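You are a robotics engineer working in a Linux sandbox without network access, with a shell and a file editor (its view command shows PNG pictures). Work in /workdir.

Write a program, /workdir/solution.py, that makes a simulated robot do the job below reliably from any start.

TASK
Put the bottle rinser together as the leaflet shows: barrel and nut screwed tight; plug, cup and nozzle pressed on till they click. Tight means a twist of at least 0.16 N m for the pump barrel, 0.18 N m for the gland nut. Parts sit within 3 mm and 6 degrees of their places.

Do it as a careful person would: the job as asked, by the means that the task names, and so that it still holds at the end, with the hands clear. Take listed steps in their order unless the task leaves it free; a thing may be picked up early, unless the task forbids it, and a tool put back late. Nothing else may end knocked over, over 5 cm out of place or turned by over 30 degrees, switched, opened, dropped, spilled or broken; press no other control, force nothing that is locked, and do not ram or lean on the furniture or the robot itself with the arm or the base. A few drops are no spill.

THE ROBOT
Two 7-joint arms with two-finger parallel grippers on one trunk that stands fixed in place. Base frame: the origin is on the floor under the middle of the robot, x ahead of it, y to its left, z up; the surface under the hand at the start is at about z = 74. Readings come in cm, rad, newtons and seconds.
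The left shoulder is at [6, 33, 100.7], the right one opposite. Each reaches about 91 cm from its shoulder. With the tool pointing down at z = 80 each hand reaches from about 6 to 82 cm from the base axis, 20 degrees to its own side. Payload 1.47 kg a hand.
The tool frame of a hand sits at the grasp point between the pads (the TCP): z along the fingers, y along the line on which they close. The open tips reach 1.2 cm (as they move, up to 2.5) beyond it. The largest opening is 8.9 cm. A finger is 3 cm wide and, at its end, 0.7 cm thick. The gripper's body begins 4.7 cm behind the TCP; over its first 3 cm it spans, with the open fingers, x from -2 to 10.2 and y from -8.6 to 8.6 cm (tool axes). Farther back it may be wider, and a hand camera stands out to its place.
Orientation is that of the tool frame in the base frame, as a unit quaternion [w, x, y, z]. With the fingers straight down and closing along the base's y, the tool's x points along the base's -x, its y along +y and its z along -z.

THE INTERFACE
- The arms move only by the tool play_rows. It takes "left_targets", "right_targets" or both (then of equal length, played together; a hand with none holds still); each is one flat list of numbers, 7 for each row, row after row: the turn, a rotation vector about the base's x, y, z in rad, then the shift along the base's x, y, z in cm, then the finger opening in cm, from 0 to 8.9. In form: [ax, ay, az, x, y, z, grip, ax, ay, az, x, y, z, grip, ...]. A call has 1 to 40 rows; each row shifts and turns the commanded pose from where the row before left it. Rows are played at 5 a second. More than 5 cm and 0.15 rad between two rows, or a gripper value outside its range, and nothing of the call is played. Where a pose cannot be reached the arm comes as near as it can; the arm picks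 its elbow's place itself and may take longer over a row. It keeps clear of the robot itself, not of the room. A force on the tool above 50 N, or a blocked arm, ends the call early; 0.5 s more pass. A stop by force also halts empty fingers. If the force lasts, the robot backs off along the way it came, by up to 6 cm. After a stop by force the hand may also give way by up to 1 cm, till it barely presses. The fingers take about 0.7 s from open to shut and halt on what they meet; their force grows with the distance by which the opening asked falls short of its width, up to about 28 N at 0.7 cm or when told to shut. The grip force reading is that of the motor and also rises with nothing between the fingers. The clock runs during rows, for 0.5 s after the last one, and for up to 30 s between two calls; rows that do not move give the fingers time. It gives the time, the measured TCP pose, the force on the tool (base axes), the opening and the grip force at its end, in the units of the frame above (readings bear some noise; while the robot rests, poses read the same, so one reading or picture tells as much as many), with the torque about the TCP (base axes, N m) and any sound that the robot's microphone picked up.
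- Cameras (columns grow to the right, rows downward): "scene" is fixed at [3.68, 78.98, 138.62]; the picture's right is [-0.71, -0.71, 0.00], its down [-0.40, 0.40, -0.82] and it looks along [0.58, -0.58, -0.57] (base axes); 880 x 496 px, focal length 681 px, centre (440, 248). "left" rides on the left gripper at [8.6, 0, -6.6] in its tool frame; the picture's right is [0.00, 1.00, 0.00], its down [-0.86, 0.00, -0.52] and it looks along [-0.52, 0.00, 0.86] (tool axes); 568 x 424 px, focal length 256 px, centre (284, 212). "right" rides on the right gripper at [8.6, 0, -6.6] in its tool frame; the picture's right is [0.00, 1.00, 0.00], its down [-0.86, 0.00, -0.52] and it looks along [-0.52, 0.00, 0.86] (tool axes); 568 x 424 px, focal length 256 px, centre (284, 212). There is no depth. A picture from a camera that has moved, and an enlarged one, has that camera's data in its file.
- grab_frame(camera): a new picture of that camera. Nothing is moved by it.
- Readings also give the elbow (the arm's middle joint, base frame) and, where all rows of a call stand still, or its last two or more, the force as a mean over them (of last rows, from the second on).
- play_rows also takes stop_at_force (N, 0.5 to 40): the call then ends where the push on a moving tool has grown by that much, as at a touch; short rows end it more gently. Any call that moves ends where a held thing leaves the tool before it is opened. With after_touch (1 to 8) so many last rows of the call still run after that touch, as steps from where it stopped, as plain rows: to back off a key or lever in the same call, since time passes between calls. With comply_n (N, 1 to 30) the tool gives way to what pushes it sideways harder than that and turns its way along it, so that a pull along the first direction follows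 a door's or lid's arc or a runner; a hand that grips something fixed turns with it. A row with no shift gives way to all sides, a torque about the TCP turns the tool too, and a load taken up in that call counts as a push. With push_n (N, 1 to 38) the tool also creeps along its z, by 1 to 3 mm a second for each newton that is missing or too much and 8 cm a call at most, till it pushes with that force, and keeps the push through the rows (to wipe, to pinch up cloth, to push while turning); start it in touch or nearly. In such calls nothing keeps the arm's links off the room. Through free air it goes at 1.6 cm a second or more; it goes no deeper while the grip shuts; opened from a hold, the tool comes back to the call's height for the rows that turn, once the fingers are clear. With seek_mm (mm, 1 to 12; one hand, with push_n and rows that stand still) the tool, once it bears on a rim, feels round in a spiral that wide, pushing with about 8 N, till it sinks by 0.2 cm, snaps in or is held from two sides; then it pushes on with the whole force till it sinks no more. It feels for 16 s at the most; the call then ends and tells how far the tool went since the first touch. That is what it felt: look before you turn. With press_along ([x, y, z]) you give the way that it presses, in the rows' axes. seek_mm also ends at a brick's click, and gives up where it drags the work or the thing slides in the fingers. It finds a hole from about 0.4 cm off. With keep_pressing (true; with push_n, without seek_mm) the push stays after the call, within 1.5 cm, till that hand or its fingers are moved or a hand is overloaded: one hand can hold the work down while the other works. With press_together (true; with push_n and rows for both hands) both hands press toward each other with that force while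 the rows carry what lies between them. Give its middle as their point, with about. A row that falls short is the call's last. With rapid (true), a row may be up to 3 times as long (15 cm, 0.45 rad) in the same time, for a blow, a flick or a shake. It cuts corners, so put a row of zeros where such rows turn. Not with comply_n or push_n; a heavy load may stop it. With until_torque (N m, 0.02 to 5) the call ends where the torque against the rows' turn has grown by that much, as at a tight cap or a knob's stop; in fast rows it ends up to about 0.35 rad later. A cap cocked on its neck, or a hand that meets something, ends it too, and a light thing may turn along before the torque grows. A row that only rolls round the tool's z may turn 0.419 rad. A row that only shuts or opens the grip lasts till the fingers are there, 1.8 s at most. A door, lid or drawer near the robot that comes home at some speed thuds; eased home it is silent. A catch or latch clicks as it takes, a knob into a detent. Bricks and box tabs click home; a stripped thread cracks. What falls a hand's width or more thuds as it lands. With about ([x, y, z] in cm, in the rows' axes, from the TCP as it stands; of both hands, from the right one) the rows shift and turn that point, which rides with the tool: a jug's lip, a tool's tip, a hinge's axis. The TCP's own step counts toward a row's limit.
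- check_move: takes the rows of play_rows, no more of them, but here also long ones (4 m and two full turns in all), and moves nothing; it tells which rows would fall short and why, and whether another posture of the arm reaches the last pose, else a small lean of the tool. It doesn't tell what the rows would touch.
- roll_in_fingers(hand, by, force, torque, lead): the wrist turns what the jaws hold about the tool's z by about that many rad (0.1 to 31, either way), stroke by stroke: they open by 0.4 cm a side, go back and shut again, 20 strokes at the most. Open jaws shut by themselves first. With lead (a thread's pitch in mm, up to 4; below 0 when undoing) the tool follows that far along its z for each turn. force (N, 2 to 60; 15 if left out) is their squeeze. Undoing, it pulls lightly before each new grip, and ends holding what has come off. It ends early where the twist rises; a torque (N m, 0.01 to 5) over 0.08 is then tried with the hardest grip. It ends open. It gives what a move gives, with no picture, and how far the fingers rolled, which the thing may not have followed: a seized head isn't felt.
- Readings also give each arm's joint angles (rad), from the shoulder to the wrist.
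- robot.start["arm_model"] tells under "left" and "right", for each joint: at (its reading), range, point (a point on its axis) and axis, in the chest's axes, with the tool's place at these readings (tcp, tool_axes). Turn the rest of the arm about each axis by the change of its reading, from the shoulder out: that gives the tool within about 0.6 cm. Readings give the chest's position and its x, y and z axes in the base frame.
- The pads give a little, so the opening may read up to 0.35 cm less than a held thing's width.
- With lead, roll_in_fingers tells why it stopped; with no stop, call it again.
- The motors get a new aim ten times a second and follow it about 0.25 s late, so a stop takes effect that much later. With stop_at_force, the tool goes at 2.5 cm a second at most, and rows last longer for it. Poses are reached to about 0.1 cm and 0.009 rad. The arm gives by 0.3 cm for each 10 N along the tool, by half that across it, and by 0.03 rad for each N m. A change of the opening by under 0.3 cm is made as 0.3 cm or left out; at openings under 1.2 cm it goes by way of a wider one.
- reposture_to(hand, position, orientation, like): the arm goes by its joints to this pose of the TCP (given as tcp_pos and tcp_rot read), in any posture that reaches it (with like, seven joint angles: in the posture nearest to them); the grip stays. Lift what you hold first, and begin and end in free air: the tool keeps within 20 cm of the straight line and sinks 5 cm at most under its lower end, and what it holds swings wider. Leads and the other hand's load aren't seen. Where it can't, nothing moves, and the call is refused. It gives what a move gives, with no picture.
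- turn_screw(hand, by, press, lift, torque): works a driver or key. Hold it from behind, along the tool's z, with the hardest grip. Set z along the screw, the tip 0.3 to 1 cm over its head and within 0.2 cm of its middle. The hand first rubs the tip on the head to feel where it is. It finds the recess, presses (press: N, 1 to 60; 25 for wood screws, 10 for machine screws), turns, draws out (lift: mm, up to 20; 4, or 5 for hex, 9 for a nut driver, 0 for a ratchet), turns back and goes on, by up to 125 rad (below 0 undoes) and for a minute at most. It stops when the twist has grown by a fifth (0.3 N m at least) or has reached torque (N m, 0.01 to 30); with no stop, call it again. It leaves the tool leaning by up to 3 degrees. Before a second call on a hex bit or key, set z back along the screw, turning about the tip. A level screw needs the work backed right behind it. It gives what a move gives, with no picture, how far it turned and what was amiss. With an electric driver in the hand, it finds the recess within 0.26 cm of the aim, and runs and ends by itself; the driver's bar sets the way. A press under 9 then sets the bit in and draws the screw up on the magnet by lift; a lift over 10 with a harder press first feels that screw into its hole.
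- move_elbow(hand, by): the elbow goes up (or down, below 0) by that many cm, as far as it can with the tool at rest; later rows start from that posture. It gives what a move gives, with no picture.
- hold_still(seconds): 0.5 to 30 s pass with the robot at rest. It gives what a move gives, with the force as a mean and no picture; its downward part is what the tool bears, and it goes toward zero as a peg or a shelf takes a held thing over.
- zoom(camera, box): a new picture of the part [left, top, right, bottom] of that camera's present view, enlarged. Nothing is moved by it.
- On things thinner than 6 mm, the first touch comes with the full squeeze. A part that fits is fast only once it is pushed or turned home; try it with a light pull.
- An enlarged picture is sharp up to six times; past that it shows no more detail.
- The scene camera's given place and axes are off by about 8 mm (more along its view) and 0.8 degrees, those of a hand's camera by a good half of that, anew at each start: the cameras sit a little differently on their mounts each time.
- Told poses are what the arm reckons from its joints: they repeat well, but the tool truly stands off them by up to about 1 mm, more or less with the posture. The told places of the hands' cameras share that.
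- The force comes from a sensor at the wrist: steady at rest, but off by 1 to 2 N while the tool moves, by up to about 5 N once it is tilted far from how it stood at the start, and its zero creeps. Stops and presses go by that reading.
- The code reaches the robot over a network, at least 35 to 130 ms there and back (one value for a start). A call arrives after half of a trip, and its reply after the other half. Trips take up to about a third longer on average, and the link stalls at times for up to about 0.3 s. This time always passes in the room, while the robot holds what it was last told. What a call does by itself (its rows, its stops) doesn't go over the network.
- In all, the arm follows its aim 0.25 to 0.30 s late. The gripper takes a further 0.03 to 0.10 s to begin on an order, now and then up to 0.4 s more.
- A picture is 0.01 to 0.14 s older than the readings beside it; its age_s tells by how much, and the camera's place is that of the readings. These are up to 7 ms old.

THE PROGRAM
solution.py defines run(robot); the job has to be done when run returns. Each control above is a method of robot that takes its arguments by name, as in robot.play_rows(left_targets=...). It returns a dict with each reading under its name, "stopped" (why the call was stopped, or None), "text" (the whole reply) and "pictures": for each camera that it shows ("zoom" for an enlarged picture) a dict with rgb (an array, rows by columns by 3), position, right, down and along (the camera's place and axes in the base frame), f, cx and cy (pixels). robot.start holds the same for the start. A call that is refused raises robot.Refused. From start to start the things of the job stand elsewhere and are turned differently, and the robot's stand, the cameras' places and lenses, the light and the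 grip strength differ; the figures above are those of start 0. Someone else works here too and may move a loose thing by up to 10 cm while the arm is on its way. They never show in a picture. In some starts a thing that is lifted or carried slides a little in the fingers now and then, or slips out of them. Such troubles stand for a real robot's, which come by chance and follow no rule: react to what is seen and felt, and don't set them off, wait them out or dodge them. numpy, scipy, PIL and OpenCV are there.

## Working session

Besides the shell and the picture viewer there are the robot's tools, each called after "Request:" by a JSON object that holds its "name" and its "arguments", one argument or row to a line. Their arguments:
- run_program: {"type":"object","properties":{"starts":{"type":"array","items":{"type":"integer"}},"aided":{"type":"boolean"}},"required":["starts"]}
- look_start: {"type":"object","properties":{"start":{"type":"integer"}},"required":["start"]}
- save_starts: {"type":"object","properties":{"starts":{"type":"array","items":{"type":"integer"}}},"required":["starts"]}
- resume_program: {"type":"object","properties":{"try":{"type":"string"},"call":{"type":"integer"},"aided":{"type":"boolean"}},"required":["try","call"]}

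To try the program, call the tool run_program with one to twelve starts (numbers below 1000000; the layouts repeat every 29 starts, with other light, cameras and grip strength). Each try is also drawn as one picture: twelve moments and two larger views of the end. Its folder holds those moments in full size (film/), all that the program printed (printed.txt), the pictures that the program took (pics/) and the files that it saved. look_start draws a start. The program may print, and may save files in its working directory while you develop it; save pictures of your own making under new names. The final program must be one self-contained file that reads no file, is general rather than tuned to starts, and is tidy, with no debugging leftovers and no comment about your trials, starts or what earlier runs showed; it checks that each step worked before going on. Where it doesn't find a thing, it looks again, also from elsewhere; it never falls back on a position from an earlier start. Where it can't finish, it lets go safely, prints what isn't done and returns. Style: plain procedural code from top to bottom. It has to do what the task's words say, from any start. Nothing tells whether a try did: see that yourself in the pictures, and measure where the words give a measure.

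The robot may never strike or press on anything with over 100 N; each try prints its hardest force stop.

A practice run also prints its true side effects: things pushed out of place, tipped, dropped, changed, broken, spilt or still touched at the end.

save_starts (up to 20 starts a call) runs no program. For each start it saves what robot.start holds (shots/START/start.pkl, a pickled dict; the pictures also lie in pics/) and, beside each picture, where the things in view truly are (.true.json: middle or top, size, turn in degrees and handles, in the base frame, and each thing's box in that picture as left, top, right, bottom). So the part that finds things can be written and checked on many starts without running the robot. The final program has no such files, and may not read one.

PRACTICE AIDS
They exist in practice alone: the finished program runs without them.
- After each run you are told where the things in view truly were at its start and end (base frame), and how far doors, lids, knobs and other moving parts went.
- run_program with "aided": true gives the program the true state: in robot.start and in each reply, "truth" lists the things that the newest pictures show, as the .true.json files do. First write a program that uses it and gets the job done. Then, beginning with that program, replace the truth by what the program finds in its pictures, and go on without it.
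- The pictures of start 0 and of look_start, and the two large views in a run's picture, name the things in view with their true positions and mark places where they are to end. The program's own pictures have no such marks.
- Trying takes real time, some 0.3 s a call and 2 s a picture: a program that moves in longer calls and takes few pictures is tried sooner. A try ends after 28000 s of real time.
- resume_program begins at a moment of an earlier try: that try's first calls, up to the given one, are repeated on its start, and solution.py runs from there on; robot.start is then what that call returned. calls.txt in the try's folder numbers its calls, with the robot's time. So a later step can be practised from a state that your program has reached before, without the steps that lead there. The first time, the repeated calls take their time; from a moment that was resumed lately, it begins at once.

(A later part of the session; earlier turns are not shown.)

Request:
{"name": "run_program", "arguments": {
  "starts": [1,3,4,5,7,8,9,10,11,12],
  "aided": true
}}

```text
start 1: the program ran to its end; ended at 1401 s after 929 calls; force stops 0; side effects: none; picture: runs/037_start1/film.png
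truly, at the start (base frame, cm): rinser bowl middle [68.4, 14.3, 77.0], turned -89.0 degrees; strainer ring middle [45.8, 46.2, 75.2], turned -173.0 degrees; seal ring middle [50.6, 35.6, 75.2], turned -99.0 degrees; valve ball middle [65.7, -5.9, 75.7], turned 95.0 degrees; spring middle [58.0, -13.6, 77.2], turned 60.0 degrees; plunger middle [73.5, -9.0, 79.7], turned 90.0 degrees; guide bush middle [60.1, -18.8, 76.1], turned 101.0 degrees; drip grid middle [64.0, 51.4, 76.2], turned -17.0 degrees; drain plug middle [59.4, -9.0, 76.2], turned 40.0 degrees; pump barrel middle [72.0, -2.8, 78.7], turned 148.0 degrees; gland nut middle [62.0, -25.3, 74.8], turned -148.0 degrees; bottle cup middle [72.8, -20.2, 76.8], turned -95.0 degrees; spray nozzle middle [57.9, -2.2, 76.3], turned -18.0 degrees; pump board middle [63.5, -9.0, 75.2], turned -90.0 degrees; grid board middle [64.0, 41.5, 74.8], turned -90.0 degrees
truly, at the end (base frame, cm): rinser bowl middle [35.6, 8.3, 77.0], turned -144.0 degrees; strainer ring middle [35.5, 8.4, 76.0], turned 96.0 degrees; seal ring middle [35.5, 8.2, 75.6], turned 139.0 degrees; spring middle [35.6, 8.3, 79.4], turned 55.0 degrees; plunger middle [35.6, 8.3, 86.4], turned 91.0 degrees; guide bush middle [35.6, 8.3, 83.9], turned 104.0 degrees; drip grid middle [35.6, 8.3, 80.7], turned 4.0 degrees; drain plug middle [30.3, 7.0, 76.0], turned 24.0 degrees; pump barrel middle [35.6, 8.3, 79.7], turned -7.0 degrees; gland nut middle [35.6, 8.3, 83.3], turned -152.0 degrees; bottle cup middle [35.6, 8.3, 88.3], turned -44.0 degrees; spray nozzle middle [35.6, 8.3, 91.4], turned 10.0 degrees; muslin middle [35.0, -53.3, 75.9], its own corners [[25.5, -57.3, 74.1], [29.8, -50.0, 74.1], [40.3, -50.8, 74.1], [34.4, -60.4, 74.2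]], 23% lying open; blue glass cloth middle [52.6, -55.7, 76.0], its own corners [[52.3, -56.0, 74.1], [57.0, -44.0, 75.8], [57.8, -48.5, 77.1], [42.7, -61.3, 74.1]], 22% lying open; grid board middle [64.0, 41.5, 74.8], turned -90.0 degrees
the nozzle is not seen between the fingers
The rinser is together.

start 3: the program ran to its end; ended at 443 s after 292 calls; force stops 0; side effects: none; picture: runs/037_start3/film.png
truly, at the start (base frame, cm): rinser bowl middle [64.7, 12.3, 77.0], turned 89.0 degrees; strainer ring middle [48.8, 38.3, 76.0], turned -164.0 degrees; seal ring middle [55.9, 48.2, 74.9], turned 104.0 degrees; valve ball middle [64.8, -17.1, 75.7], turned -144.0 degrees; spring middle [50.9, -30.2, 76.2], turned 72.0 degrees; plunger middle [73.5, -14.0, 79.7], turned 90.0 degrees; guide bush middle [64.1, -3.4, 76.1], turned 110.0 degrees; drip grid middle [68.5, 36.5, 76.2], turned 90.0 degrees; drain plug middle [56.3, -4.6, 76.2], turned -129.0 degrees; pump barrel middle [81.0, 2.8, 75.7], turned -2.0 degrees; gland nut middle [58.3, -27.4, 75.5], turned 18.0 degrees; bottle cup middle [80.7, -22.3, 75.8], turned 143.0 degrees; spray nozzle middle [53.5, -10.7, 76.3], turned 50.0 degrees; grid board middle [64.0, 36.5, 74.8], turned -90.0 degrees
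truly, at the end (base frame, cm): rinser bowl middle [35.0, 4.0, 77.0], turned 88.0 degrees; strainer ring middle [35.0, 4.0, 76.0], turned 135.0 degrees; seal ring middle [55.9, 48.2, 74.9], turned 104.0 degrees; valve ball middle [64.8, -17.1, 75.7], turned -144.0 degrees; spring middle [50.9, -30.2, 76.2], turned 72.0 degrees; plunger middle [73.5, -14.0, 79.7], turned 90.0 degrees; guide bush middle [64.1, -3.4, 76.1], turned 110.0 degrees; drip grid middle [68.5, 36.5, 76.2], turned 90.0 degrees; drain plug middle [59.8, -13.2, 76.2], turned -130.0 degrees; pump barrel middle [81.0, 2.8, 75.7], turned -2.0 degrees; gland nut middle [58.3, -27.4, 75.5], turned 18.0 degrees; bottle cup middle [80.7, -22.3, 75.8], turned 143.0 degrees; spray nozzle middle [53.5, -10.7, 76.3], turned 50.0 degrees; muslin middle [35.0, -58.3, 75.9], its own corners [[25.5, -62.3, 74.1], [29.8, -55.0, 74.1], [40.3, -55.9, 74.1], [34.4, -65.4, 74.2]], 23% lying open; blue glass cloth middle [52.5, -60.7, 76.0], its own corners [[52.3, -61.0, 74.1], [56.9, -49.0, 75.8], [57.7, -53.5, 77.1], [42.7, -66.3, 74.1]], 22% lying open; grid board middle [64.0, 36.5, 74.8], turned -90.0 degrees
the left hand was stopped: stopped in row 3 (left hand): the held thing left the tool; the commanded pose is now the measured one
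the plug is no longer where it was
the fingers can't get at the plug
the fingers can't get at the plug
the fingers can't get at the plug
the fingers can't get at the plug
the fingers can't get at the plug
the fingers can't get at the plug
the fingers can't get at the plug
the fingers can't get at the plug
the fingers can't get at the plug
Not fitted: plug, seal, barrel, ball, spring, plunger, bush, nut, grid, cup, nozzle

start 4: the program ran to its end; ended at 1580 s after 1132 calls; force stops 0; side effects: none; picture: runs/037_start4/film.png
truly, at the start (base frame, cm): rinser bowl middle [55.1, 4.3, 77.0], turned -93.0 degrees; strainer ring middle [48.4, 43.9, 75.7], turned 147.0 degrees; seal ring middle [50.4, 27.1, 75.2], turned -151.0 degrees; valve ball middle [50.2, -26.1, 75.7], turned -141.0 degrees; spring middle [50.6, -19.9, 77.2], turned 161.0 degrees; plunger middle [73.3, -19.8, 79.7], turned 91.0 degrees; guide bush middle [59.1, -8.9, 76.1], turned -23.0 degrees; drip grid middle [68.5, 31.5, 76.2], turned 90.0 degrees; drain plug middle [61.4, -14.9, 76.2], turned 11.0 degrees; pump barrel middle [76.1, -7.9, 78.7], turned -120.0 degrees; gland nut middle [56.9, -27.4, 75.8], turned -88.0 degrees; bottle cup middle [74.5, -30.8, 76.8], turned 54.0 degrees; spray nozzle middle [54.3, -16.2, 76.3], turned -96.0 degrees; pump board middle [63.3, -19.9, 75.2], turned -89.0 degrees; grid board middle [64.0, 31.5, 74.8], turned -90.0 degrees; muslin middle [35.0, -63.3, 75.9], its own corners [[25.5, -67.3, 74.1], [29.8, -60.0, 74.1], [40.3, -60.8, 74.1], [34.4, -70.4, 74.2]], 23% lying open
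truly, at the end (base frame, cm): rinser bowl middle [37.2, 0.1, 77.0], turned -139.0 degrees; strainer ring middle [37.2, 0.0, 76.0], turned 73.0 degrees; seal ring middle [37.2, 0.0, 75.6], turned -133.0 degrees; valve ball middle [37.2, 0.1, 77.5], turned -146.0 degrees; spring middle [37.3, 0.1, 79.4], turned 154.0 degrees; plunger middle [37.3, 0.1, 86.4], turned 90.0 degrees; guide bush middle [37.3, 0.1, 83.9], turned -40.0 degrees; drip grid middle [37.3, 0.1, 80.7], turned 116.0 degrees; drain plug middle [32.1, -1.7, 76.0], turned 6.0 degrees; gland nut middle [37.2, 0.1, 83.3], turned -95.0 degrees; bottle cup middle [37.3, 0.1, 88.3], turned 111.0 degrees; spray nozzle middle [37.3, 0.1, 91.4], turned -60.0 degrees; muslin middle [35.0, -63.3, 75.9], its own corners [[25.5, -67.3, 74.1], [29.8, -60.0, 74.1], [40.3, -60.8, 74.1], [34.4, -70.4, 74.2]], 23% lying open; blue glass cloth middle [52.6, -65.7, 76.0], its own corners [[52.3, -66.0, 74.1], [57.0, -54.0, 75.8], [57.8, -58.5, 77.1], [42.7, -71.3, 74.1]], 22% lying open
the seal is not seen between the fingers
the barrel is not seen between the fingers
the barrel is no longer where it was
the barrel won't go in
The rinser is together.

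start 5: the program ran to its end; ended at 1654 s after 1228 calls; force stops 0; side effects: none; picture: runs/037_start5/film.png
truly, at the start (base frame, cm): rinser bowl middle [64.8, 18.3, 77.0], turned -91.0 degrees; strainer ring middle [46.9, 55.0, 75.2], turned -173.0 degrees; seal ring middle [55.5, 40.1, 75.2], turned -140.0 degrees; valve ball middle [50.3, -13.2, 75.7], turned 136.0 degrees; spring middle [58.8, -2.0, 77.2], turned -148.0 degrees; plunger middle [74.1, -8.7, 79.7], turned 90.0 degrees; guide bush middle [61.2, -9.4, 76.1], turned -13.0 degrees; drip grid middle [68.5, 42.5, 76.2], turned 89.0 degrees; drain plug middle [55.1, -10.4, 76.2], turned -24.0 degrees; pump barrel middle [52.1, 9.8, 75.7], turned -179.0 degrees; gland nut middle [64.2, -17.2, 75.8], turned 90.0 degrees; bottle cup middle [68.9, 0.6, 76.8], turned 72.0 degrees; spray nozzle middle [63.8, -23.7, 75.3], turned -164.0 degrees; pump board middle [64.1, -8.7, 75.2], turned -90.0 degrees
truly, at the end (base frame, cm): rinser bowl middle [34.7, 0.6, 77.0], turned -127.0 degrees; strainer ring middle [34.8, 0.6, 76.0], turned 60.0 degrees; seal ring middle [34.7, 0.6, 75.6], turned 87.0 degrees; valve ball middle [34.7, 0.7, 77.5], turned 145.0 degrees; spring middle [34.7, 0.7, 79.4], turned -152.0 degrees; plunger middle [34.7, 0.6, 86.4], turned 101.0 degrees; guide bush middle [34.7, 0.6, 83.9], turned -7.0 degrees; drip grid middle [34.7, 0.7, 80.7], turned 121.0 degrees; drain plug middle [30.1, -2.2, 76.1], turned -13.0 degrees; pump barrel middle [34.7, 0.6, 79.7], turned -3.0 degrees; gland nut middle [34.7, 0.6, 83.3], turned 52.0 degrees; bottle cup middle [34.7, 0.6, 88.3], turned 47.0 degrees; spray nozzle middle [34.8, 0.6, 91.4], turned 179.0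 degrees; muslin middle [35.0, -53.3, 75.9], its own corners [[25.5, -57.3, 74.1], [29.8, -50.0, 74.1], [40.3, -50.8, 74.1], [34.4, -60.4, 74.2]], 23% lying open; blue glass cloth middle [52.6, -55.7, 76.0], its own corners [[52.3, -56.0, 74.1], [57.0, -44.0, 75.8], [57.8, -48.5, 77.1], [42.7, -61.3, 74.1]], 22% lying open; grid board middle [64.0, 42.6, 74.8], turned -91.0 degrees
the nut won't go in
the nozzle clicked but isn't seen in its seat
The rinser is together.

start 7: the program ran to its end; ended at 1409 s after 989 calls; force stops 0; side effects: none; picture: runs/037_start7/film.png
truly, at the start (base frame, cm): rinser bowl middle [66.4, 16.5, 77.0], turned -4.0 degrees; strainer ring middle [50.1, 39.9, 75.2], turned -14.0 degrees; seal ring middle [62.7, 30.5, 75.0], turned -153.0 degrees; valve ball middle [56.6, -1.4, 75.7], turned 18.0 degrees; spring middle [65.9, -25.0, 76.2], turned 17.0 degrees; plunger middle [78.5, -9.0, 79.7], turned 90.0 degrees; guide bush middle [53.4, -18.8, 75.5], turned 100.0 degrees; drip grid middle [69.6, 45.2, 76.2], turned -89.0 degrees; drain plug middle [61.8, -12.5, 76.2], turned 103.0 degrees; pump barrel middle [75.9, 0.1, 78.7], turned 169.0 degrees; gland nut middle [65.9, 0.1, 75.8], turned 79.0 degrees; bottle cup middle [76.4, -17.5, 76.8], turned -45.0 degrees; spray nozzle middle [63.4, -7.2, 76.3], turned 27.0 degrees; pump board middle [68.5, -9.0, 75.2], turned -90.0 degrees; muslin middle [40.0, -53.3, 75.9], its own corners [[30.5, -57.3, 74.1], [34.8, -50.0, 74.1], [45.3, -50.9, 74.1], [39.4, -60.4, 74.2]], 23% lying open
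truly, at the end (base frame, cm): rinser bowl middle [37.9, -0.2, 77.0], turned -62.0 degrees; strainer ring middle [37.9, -0.3, 76.0], turned -129.0 degrees; seal ring middle [37.9, -0.3, 75.6], turned 156.0 degrees; valve ball middle [37.9, -0.3, 77.5], turned -53.0 degrees; spring middle [37.9, -0.3, 79.5], turned 35.0 degrees; plunger middle [37.9, -0.2, 86.5], turned 78.0 degrees; guide bush middle [37.9, -0.2, 83.9], turned 50.0 degrees; drip grid middle [37.8, -0.3, 80.7], turned -57.0 degrees; drain plug middle [38.5, -5.6, 76.0], turned 175.0 degrees; pump barrel middle [37.9, -0.2, 79.7], turned -118.0 degrees; gland nut middle [37.9, -0.2, 83.3], turned 4.0 degrees; bottle cup middle [37.9, -0.2, 88.3], turned -6.0 degrees; spray nozzle middle [37.9, -0.2, 91.5], turned 56.0 degrees; muslin middle [40.0, -53.3, 75.9], its own corners [[30.5, -57.3, 74.1], [34.8, -50.0, 74.1], [45.3, -50.9, 74.1], [39.4, -60.4, 74.2]], 23% lying open; blue glass cloth middle [57.5, -55.7, 76.0], its own corners [[57.3, -56.0, 74.1], [61.9, -44.0, 75.8], [62.7, -48.5, 77.1], [47.7, -61.3, 74.1]], 22% lying open
the barrel is not seen between the fingers
it found no way there; nothing moved
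The rinser is together.

start 8: the program ran to its end; ended at 1316 s after 890 calls; force stops 0; side effects: none; picture: runs/037_start8/film.png
truly, at the start (base frame, cm): rinser bowl middle [69.0, 19.4, 77.0], turned 86.0 degrees; strainer ring middle [43.5, 51.3, 75.2], turned 67.0 degrees; seal ring middle [48.7, 43.3, 74.9], turned 100.0 degrees; valve ball middle [50.7, -10.4, 75.7], turned -87.0 degrees; spring middle [47.2, 6.2, 75.0], turned 94.0 degrees; plunger middle [73.5, -4.0, 79.7], turned 90.0 degrees; guide bush middle [53.0, -19.0, 75.1], turned -19.0 degrees; drip grid middle [64.1, 42.6, 76.2], turned 87.0 degrees; drain plug middle [59.3, 6.7, 76.2], turned -4.0 degrees; pump barrel middle [68.9, 4.8, 78.7], turned 11.0 degrees; gland nut middle [57.5, 1.0, 75.8], turned -21.0 degrees; bottle cup middle [66.5, -14.2, 76.8], turned -57.0 degrees; spray nozzle middle [64.9, -4.6, 76.3], turned -6.0 degrees; pump board middle [63.5, -4.0, 75.2], turned -90.0 degrees; muslin middle [35.0, -48.3, 75.9], its own corners [[25.5, -52.3, 74.1], [29.8, -45.0, 74.1], [40.3, -45.8, 74.1], [34.4, -55.4, 74.2]], 23% lying open; blue glass cloth middle [52.6, -50.7, 76.0], its own corners [[52.3, -51.0, 74.1], [57.0, -39.0, 75.8], [57.8, -43.5, 77.1], [42.7, -56.3, 74.1]], 22% lying open
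truly, at the end (base frame, cm): rinser bowl middle [35.2, -7.6, 77.0], turned 28.0 degrees; strainer ring middle [35.2, -7.5, 76.0], turned -80.0 degrees; seal ring middle [35.2, -7.6, 75.6], turned 4.0 degrees; valve ball middle [35.2, -7.6, 77.5], turned 39.0 degrees; spring middle [35.3, -7.5, 79.4], turned -78.0 degrees; plunger middle [35.3, -7.5, 86.4], turned 84.0 degrees; guide bush middle [35.3, -7.5, 83.9], turned -44.0 degrees; drip grid middle [35.2, -7.6, 80.7], turned -12.0 degrees; drain plug middle [40.6, -7.0, 76.0], turned -148.0 degrees; pump barrel middle [35.2, -7.6, 79.7], turned -79.0 degrees; gland nut middle [35.2, -7.6, 83.3], turned -52.0 degrees; bottle cup middle [35.3, -7.5, 88.3], turned -13.0 degrees; spray nozzle middle [35.3, -7.5, 91.5], turned 11.0 degrees; muslin middle [35.0, -48.3, 75.9], its own corners [[25.5, -52.3, 74.1], [29.8, -45.0, 74.1], [40.3, -45.8, 74.1], [34.4, -55.4, 74.2]], 23% lying open; blue glass cloth middle [52.6, -50.7, 76.0], its own corners [[52.3, -51.0, 74.1], [57.0, -39.0, 75.8], [57.8, -43.5, 77.1], [42.7, -56.3, 74.1]], 22% lying open; grid board middle [64.0, 46.5, 74.8], turned -90.0 degrees
the left hand was stopped: stopped in row 4 (left hand): the arm was blocked (arm near the robot's body); the commanded pose is now the measured one
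The rinser is together.

start 9: the program ran to its end; ended at 567 s after 379 calls; force stops 0; side effects: none; picture: runs/037_start9/film.png
truly, at the start (base frame, cm): rinser bowl middle [65.2, 21.9, 77.0], turned 178.0 degrees; strainer ring middle [53.9, 58.1, 76.2], turned 9.0 degrees; seal ring middle [48.6, 39.9, 75.0], turned 15.0 degrees; valve ball middle [53.2, 0.8, 75.7], turned 69.0 degrees; spring middle [63.7, -14.9, 77.2], turned -22.0 degrees; plunger middle [73.5, -4.0, 79.7], turned 90.0 degrees; guide bush middle [58.7, 3.2, 76.1], turned 34.0 degrees; drip grid middle [67.7, 48.2, 76.2], turned 93.0 degrees; drain plug middle [49.9, -3.5, 76.2], turned 58.0 degrees; pump barrel middle [70.7, 1.9, 78.7], turned 17.0 degrees; gland nut middle [53.4, -19.8, 74.8], turned 144.0 degrees; bottle cup middle [70.3, -20.1, 75.8], turned -47.0 degrees; spray nozzle middle [60.2, -19.7, 75.3], turned -129.0 degrees; pump board middle [63.5, -4.0, 75.2], turned -90.0 degrees; muslin middle [35.0, -48.3, 75.9], its own corners [[25.5, -52.3, 74.1], [29.8, -45.0, 74.1], [40.3, -45.8, 74.1], [34.4, -55.4, 74.2]], 23% lying open; blue glass cloth middle [52.6, -50.7, 76.0], its own corners [[52.3, -51.0, 74.1], [57.0, -39.0, 75.8], [57.8, -43.5, 77.1], [42.7, -56.3, 74.1]], 22% lying open
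truly, at the end (base frame, cm): rinser bowl middle [34.9, 1.1, 77.0], turned 178.0 degrees; strainer ring middle [34.8, 1.2, 76.0], turned -79.0 degrees; seal ring middle [34.8, 1.2, 75.6], turned 81.0 degrees; valve ball middle [53.2, 0.8, 75.7], turned 69.0 degrees; spring middle [63.7, -14.9, 77.2], turned -22.0 degrees; plunger middle [73.5, -4.0, 79.7], turned 90.0 degrees; guide bush middle [58.7, 3.2, 76.1], turned 34.0 degrees; drip grid middle [67.8, 48.2, 76.2], turned 93.0 degrees; drain plug middle [29.9, 3.3, 76.1], turned 77.0 degrees; pump barrel middle [70.7, 1.9, 78.7], turned 17.0 degrees; gland nut middle [53.4, -19.8, 74.8], turned 144.0 degrees; bottle cup middle [70.3, -20.1, 75.8], turned -47.0 degrees; spray nozzle middle [60.2, -19.7, 75.3], turned -129.0 degrees; muslin middle [35.0, -48.3, 75.9], its own corners [[25.5, -52.3, 74.1], [29.8, -45.0, 74.1], [40.3, -45.8, 74.1], [34.4, -55.4, 74.2]], 23% lying open; blue glass cloth middle [52.6, -50.7, 76.0], its own corners [[52.3, -51.0, 74.1], [57.0, -39.0, 75.8], [57.8, -43.5, 77.1], [42.7, -56.3, 74.1]], 22% lying open; grid board middle [63.3, 48.0, 74.8], turned -87.0 degrees
the seal is not seen between the fingers
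the left hand can't reach a pose
the left hand can't reach a pose
the left hand can't reach a pose
the left hand can't reach a pose
the left hand can't reach a pose
the left hand can't reach a pose
the left hand can't reach a pose
the left hand can't reach a pose
the left hand can't reach a pose
the left hand can't reach a pose
Not fitted: barrel, ball, spring, plunger, bush, nut, grid, cup, nozzle

start 10: the program ran to its end; ended at 1303 s after 926 calls; force stops 0; side effects: none; picture: runs/037_start10/film.png
truly, at the start (base frame, cm): rinser bowl middle [62.5, 6.7, 77.0], turned 103.0 degrees; strainer ring middle [44.9, 36.3, 75.2], turned 151.0 degrees; seal ring middle [53.2, 26.5, 75.2], turned 90.0 degrees; valve ball middle [60.2, -35.5, 74.7], turned 160.0 degrees; spring middle [59.2, -9.4, 77.2], turned -67.0 degrees; plunger middle [73.5, -19.0, 79.7], turned 90.0 degrees; guide bush middle [58.7, -16.8, 76.1], turned -169.0 degrees; drip grid middle [68.5, 31.5, 76.2], turned 90.0 degrees; drain plug middle [52.7, -18.8, 76.3], turned -175.0 degrees; pump barrel middle [77.0, -8.4, 78.7], turned -175.0 degrees; gland nut middle [65.8, -32.2, 75.6], turned 129.0 degrees; bottle cup middle [77.2, -28.6, 76.8], turned -35.0 degrees; spray nozzle middle [62.4, -22.4, 76.3], turned -89.0 degrees; pump board middle [63.5, -19.0, 75.2], turned -90.0 degrees
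truly, at the end (base frame, cm): rinser bowl middle [37.3, 0.2, 77.0], turned 42.0 degrees; strainer ring middle [37.3, 0.2, 76.0], turned 45.0 degrees; seal ring middle [37.3, 0.2, 75.6], turned -50.0 degrees; valve ball middle [37.1, 0.2, 77.5], turned -175.0 degrees; spring middle [37.2, 0.2, 79.4], turned -72.0 degrees; plunger middle [37.3, 0.2, 86.4], turned 97.0 degrees; guide bush middle [37.3, 0.2, 83.9], turned -177.0 degrees; drip grid middle [37.3, 0.3, 80.7], turned 116.0 degrees; drain plug middle [42.3, 2.1, 76.1], turned -171.0 degrees; pump barrel middle [37.3, 0.2, 79.7], turned 180.0 degrees; gland nut middle [37.3, 0.2, 83.3], turned 172.0 degrees; bottle cup middle [37.3, 0.2, 88.3], turned 24.0 degrees; spray nozzle middle [37.3, 0.2, 91.4], turned -66.0 degrees; muslin middle [35.0, -63.3, 75.9], its own corners [[25.5, -67.3, 74.1], [29.8, -60.0, 74.1], [40.3, -60.8, 74.1], [34.4, -70.4, 74.2]], 23% lying open; blue glass cloth middle [52.6, -65.7, 76.0], its own corners [[52.3, -66.0, 74.1], [57.0, -54.0, 75.8], [57.8, -58.5, 77.1], [42.7, -71.3, 74.1]], 22% lying open
the barrel is not seen between the fingers
The rinser is together.

start 11: the program ran to its end; ended at 1346 s after 927 calls; force stops 0; side effects: none; picture: runs/037_start11/film.png
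truly, at the start (base frame, cm): rinser bowl middle [70.8, 19.0, 77.0], turned -86.0 degrees; strainer ring middle [53.4, 52.1, 76.1], turned 47.0 degrees; seal ring middle [64.4, 37.7, 75.2], turned 43.0 degrees; valve ball middle [57.2, -15.3, 75.7], turned -179.0 degrees; spring middle [63.7, -9.8, 77.2], turned 167.0 degrees; plunger middle [78.6, -9.2, 79.7], turned 89.0 degrees; guide bush middle [68.7, -4.7, 76.1], turned -5.0 degrees; drip grid middle [72.9, 52.9, 76.2], turned -171.0 degrees; drain plug middle [62.3, -2.4, 76.2], turned -168.0 degrees; pump barrel middle [62.7, 8.4, 75.7], turned -179.0 degrees; gland nut middle [55.9, -23.8, 74.8], turned 29.0 degrees; bottle cup middle [80.4, -3.0, 76.8], turned 169.0 degrees; spray nozzle middle [67.8, -20.2, 76.3], turned -93.0 degrees; pump board middle [68.6, -8.9, 75.2], turned -91.0 degrees; muslin middle [40.0, -53.3, 75.9], its own corners [[30.5, -57.3, 74.1], [34.8, -50.0, 74.1], [45.3, -50.8, 74.1], [39.4, -60.4, 74.2]], 23% lying open; blue glass cloth middle [57.6, -55.7, 76.0], its own corners [[57.3, -56.0, 74.1], [62.0, -44.0, 75.8], [62.8, -48.5, 77.1], [47.7, -61.3, 74.1]], 22% lying open
truly, at the end (base frame, cm): rinser bowl middle [36.7, 0.0, 77.0], turned -150.0 degrees; strainer ring middle [36.6, -0.1, 76.0], turned -94.0 degrees; seal ring middle [36.7, 0.0, 75.6], turned -48.0 degrees; valve ball middle [36.6, 0.0, 77.5], turned -136.0 degrees; spring middle [36.6, 0.0, 79.4], turned 178.0 degrees; plunger middle [36.7, 0.0, 86.4], turned 93.0 degrees; guide bush middle [36.6, 0.0, 83.9], turned -9.0 degrees; drip grid middle [36.8, 0.0, 80.7], turned 7.0 degrees; drain plug middle [31.3, -0.8, 76.1], turned -125.0 degrees; pump barrel middle [36.7, 0.0, 79.7], turned 96.0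 degrees; gland nut middle [36.7, 0.0, 83.3], turned -13.0 degrees; bottle cup middle [36.7, 0.0, 88.3], turned 135.0 degrees; spray nozzle middle [36.7, 0.0, 91.4], turned -50.0 degrees; muslin middle [40.0, -53.3, 75.9], its own corners [[30.5, -57.3, 74.1], [34.8, -50.0, 74.1], [45.3, -50.8, 74.1], [39.4, -60.4, 74.2]], 23% lying open; blue glass cloth middle [57.6, -55.7, 76.0], its own corners [[57.3, -56.0, 74.1], [62.0, -44.0, 75.8], [62.8, -48.5, 77.1], [47.7, -61.3, 74.1]], 22% lying open
the left hand was stopped: stopped in row 4 (left hand): the held thing left the tool; the commanded pose is now the measured one
the right hand was stopped: stopped in row 4 (right hand): the held thing left the tool; the commanded pose is now the measured one
it found no way there; nothing moved
The rinser is together.

start 12: the program ran to its end; ended at 1432 s after 997 calls; force stops 0; side effects: none; picture: runs/037_start12/film.png
truly, at the start (base frame, cm): rinser bowl middle [56.5, 17.7, 77.0], turned 179.0 degrees; strainer ring middle [48.5, 52.7, 75.8], turned 53.0 degrees; seal ring middle [55.3, 32.5, 75.2], turned -59.0 degrees; valve ball middle [59.4, -10.7, 75.7], turned 130.0 degrees; spring middle [47.0, -11.0, 75.0], turned -85.0 degrees; plunger middle [73.5, -9.0, 79.7], turned 90.0 degrees; guide bush middle [65.6, -6.1, 76.1], turned -17.0 degrees; drip grid middle [68.0, 48.9, 76.2], turned -95.0 degrees; drain plug middle [54.6, -5.1, 76.2], turned -60.0 degrees; pump barrel middle [72.7, -4.3, 78.7], turned -53.0 degrees; gland nut middle [61.2, -19.4, 75.8], turned -123.0 degrees; bottle cup middle [78.5, -18.2, 75.8], turned -44.0 degrees; spray nozzle middle [51.3, -16.7, 76.3], turned 86.0 degrees; pump board middle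 [63.5, -9.0, 75.2], turned -90.0 degrees; blue glass cloth middle [52.6, -55.7, 76.0], its own corners [[52.3, -56.0, 74.1], [57.0, -44.0, 75.8], [57.8, -48.5, 77.1], [42.7, -61.3, 74.1]], 22% lying open; muslin middle [35.0, -53.3, 75.9], its own corners [[25.5, -57.3, 74.1], [29.8, -50.0, 74.1], [40.3, -50.8, 74.1], [34.4, -60.4, 74.2]], 23% lying open
truly, at the end (base frame, cm): rinser bowl middle [36.9, 7.5, 77.0], turned 142.0 degrees; strainer ring middle [36.9, 7.4, 76.0], turned -65.0 degrees; seal ring middle [36.9, 7.4, 75.6], turned -106.0 degrees; valve ball middle [37.0, 7.6, 77.5], turned 113.0 degrees; spring middle [37.0, 7.5, 79.4], turned -78.0 degrees; plunger middle [36.9, 7.5, 86.4], turned 98.0 degrees; guide bush middle [36.9, 7.4, 83.9], turned -14.0 degrees; drip grid middle [37.0, 7.4, 80.7], turned -73.0 degrees; drain plug middle [34.2, 12.1, 76.1], turned -138.0 degrees; pump barrel middle [36.9, 7.5, 79.7], turned 34.0 degrees; gland nut middle [36.9, 7.5, 83.3], turned -140.0 degrees; bottle cup middle [36.9, 7.5, 88.3], turned 2.0 degrees; spray nozzle middle [36.9, 7.5, 91.4], turned 141.0 degrees; muslin middle [35.0, -53.3, 75.9], its own corners [[25.5, -57.3, 74.1], [29.8, -50.0, 74.1], [40.3, -50.8, 74.1], [34.4, -60.4, 74.2]], 23% lying open; blue glass cloth middle [52.6, -55.7, 76.0], its own corners [[52.3, -56.0, 74.1], [57.0, -44.0, 75.8], [57.8, -48.5, 77.1], [42.7, -61.3, 74.1]], 22% lying open; grid board middle [64.0, 41.5, 74.8], turned -90.0 degrees
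the left hand was stopped: stopped in row 14 (left hand): the held thing left the tool; the commanded pose is now the measured one
the plug is no longer where it was
The rinser is together.
```

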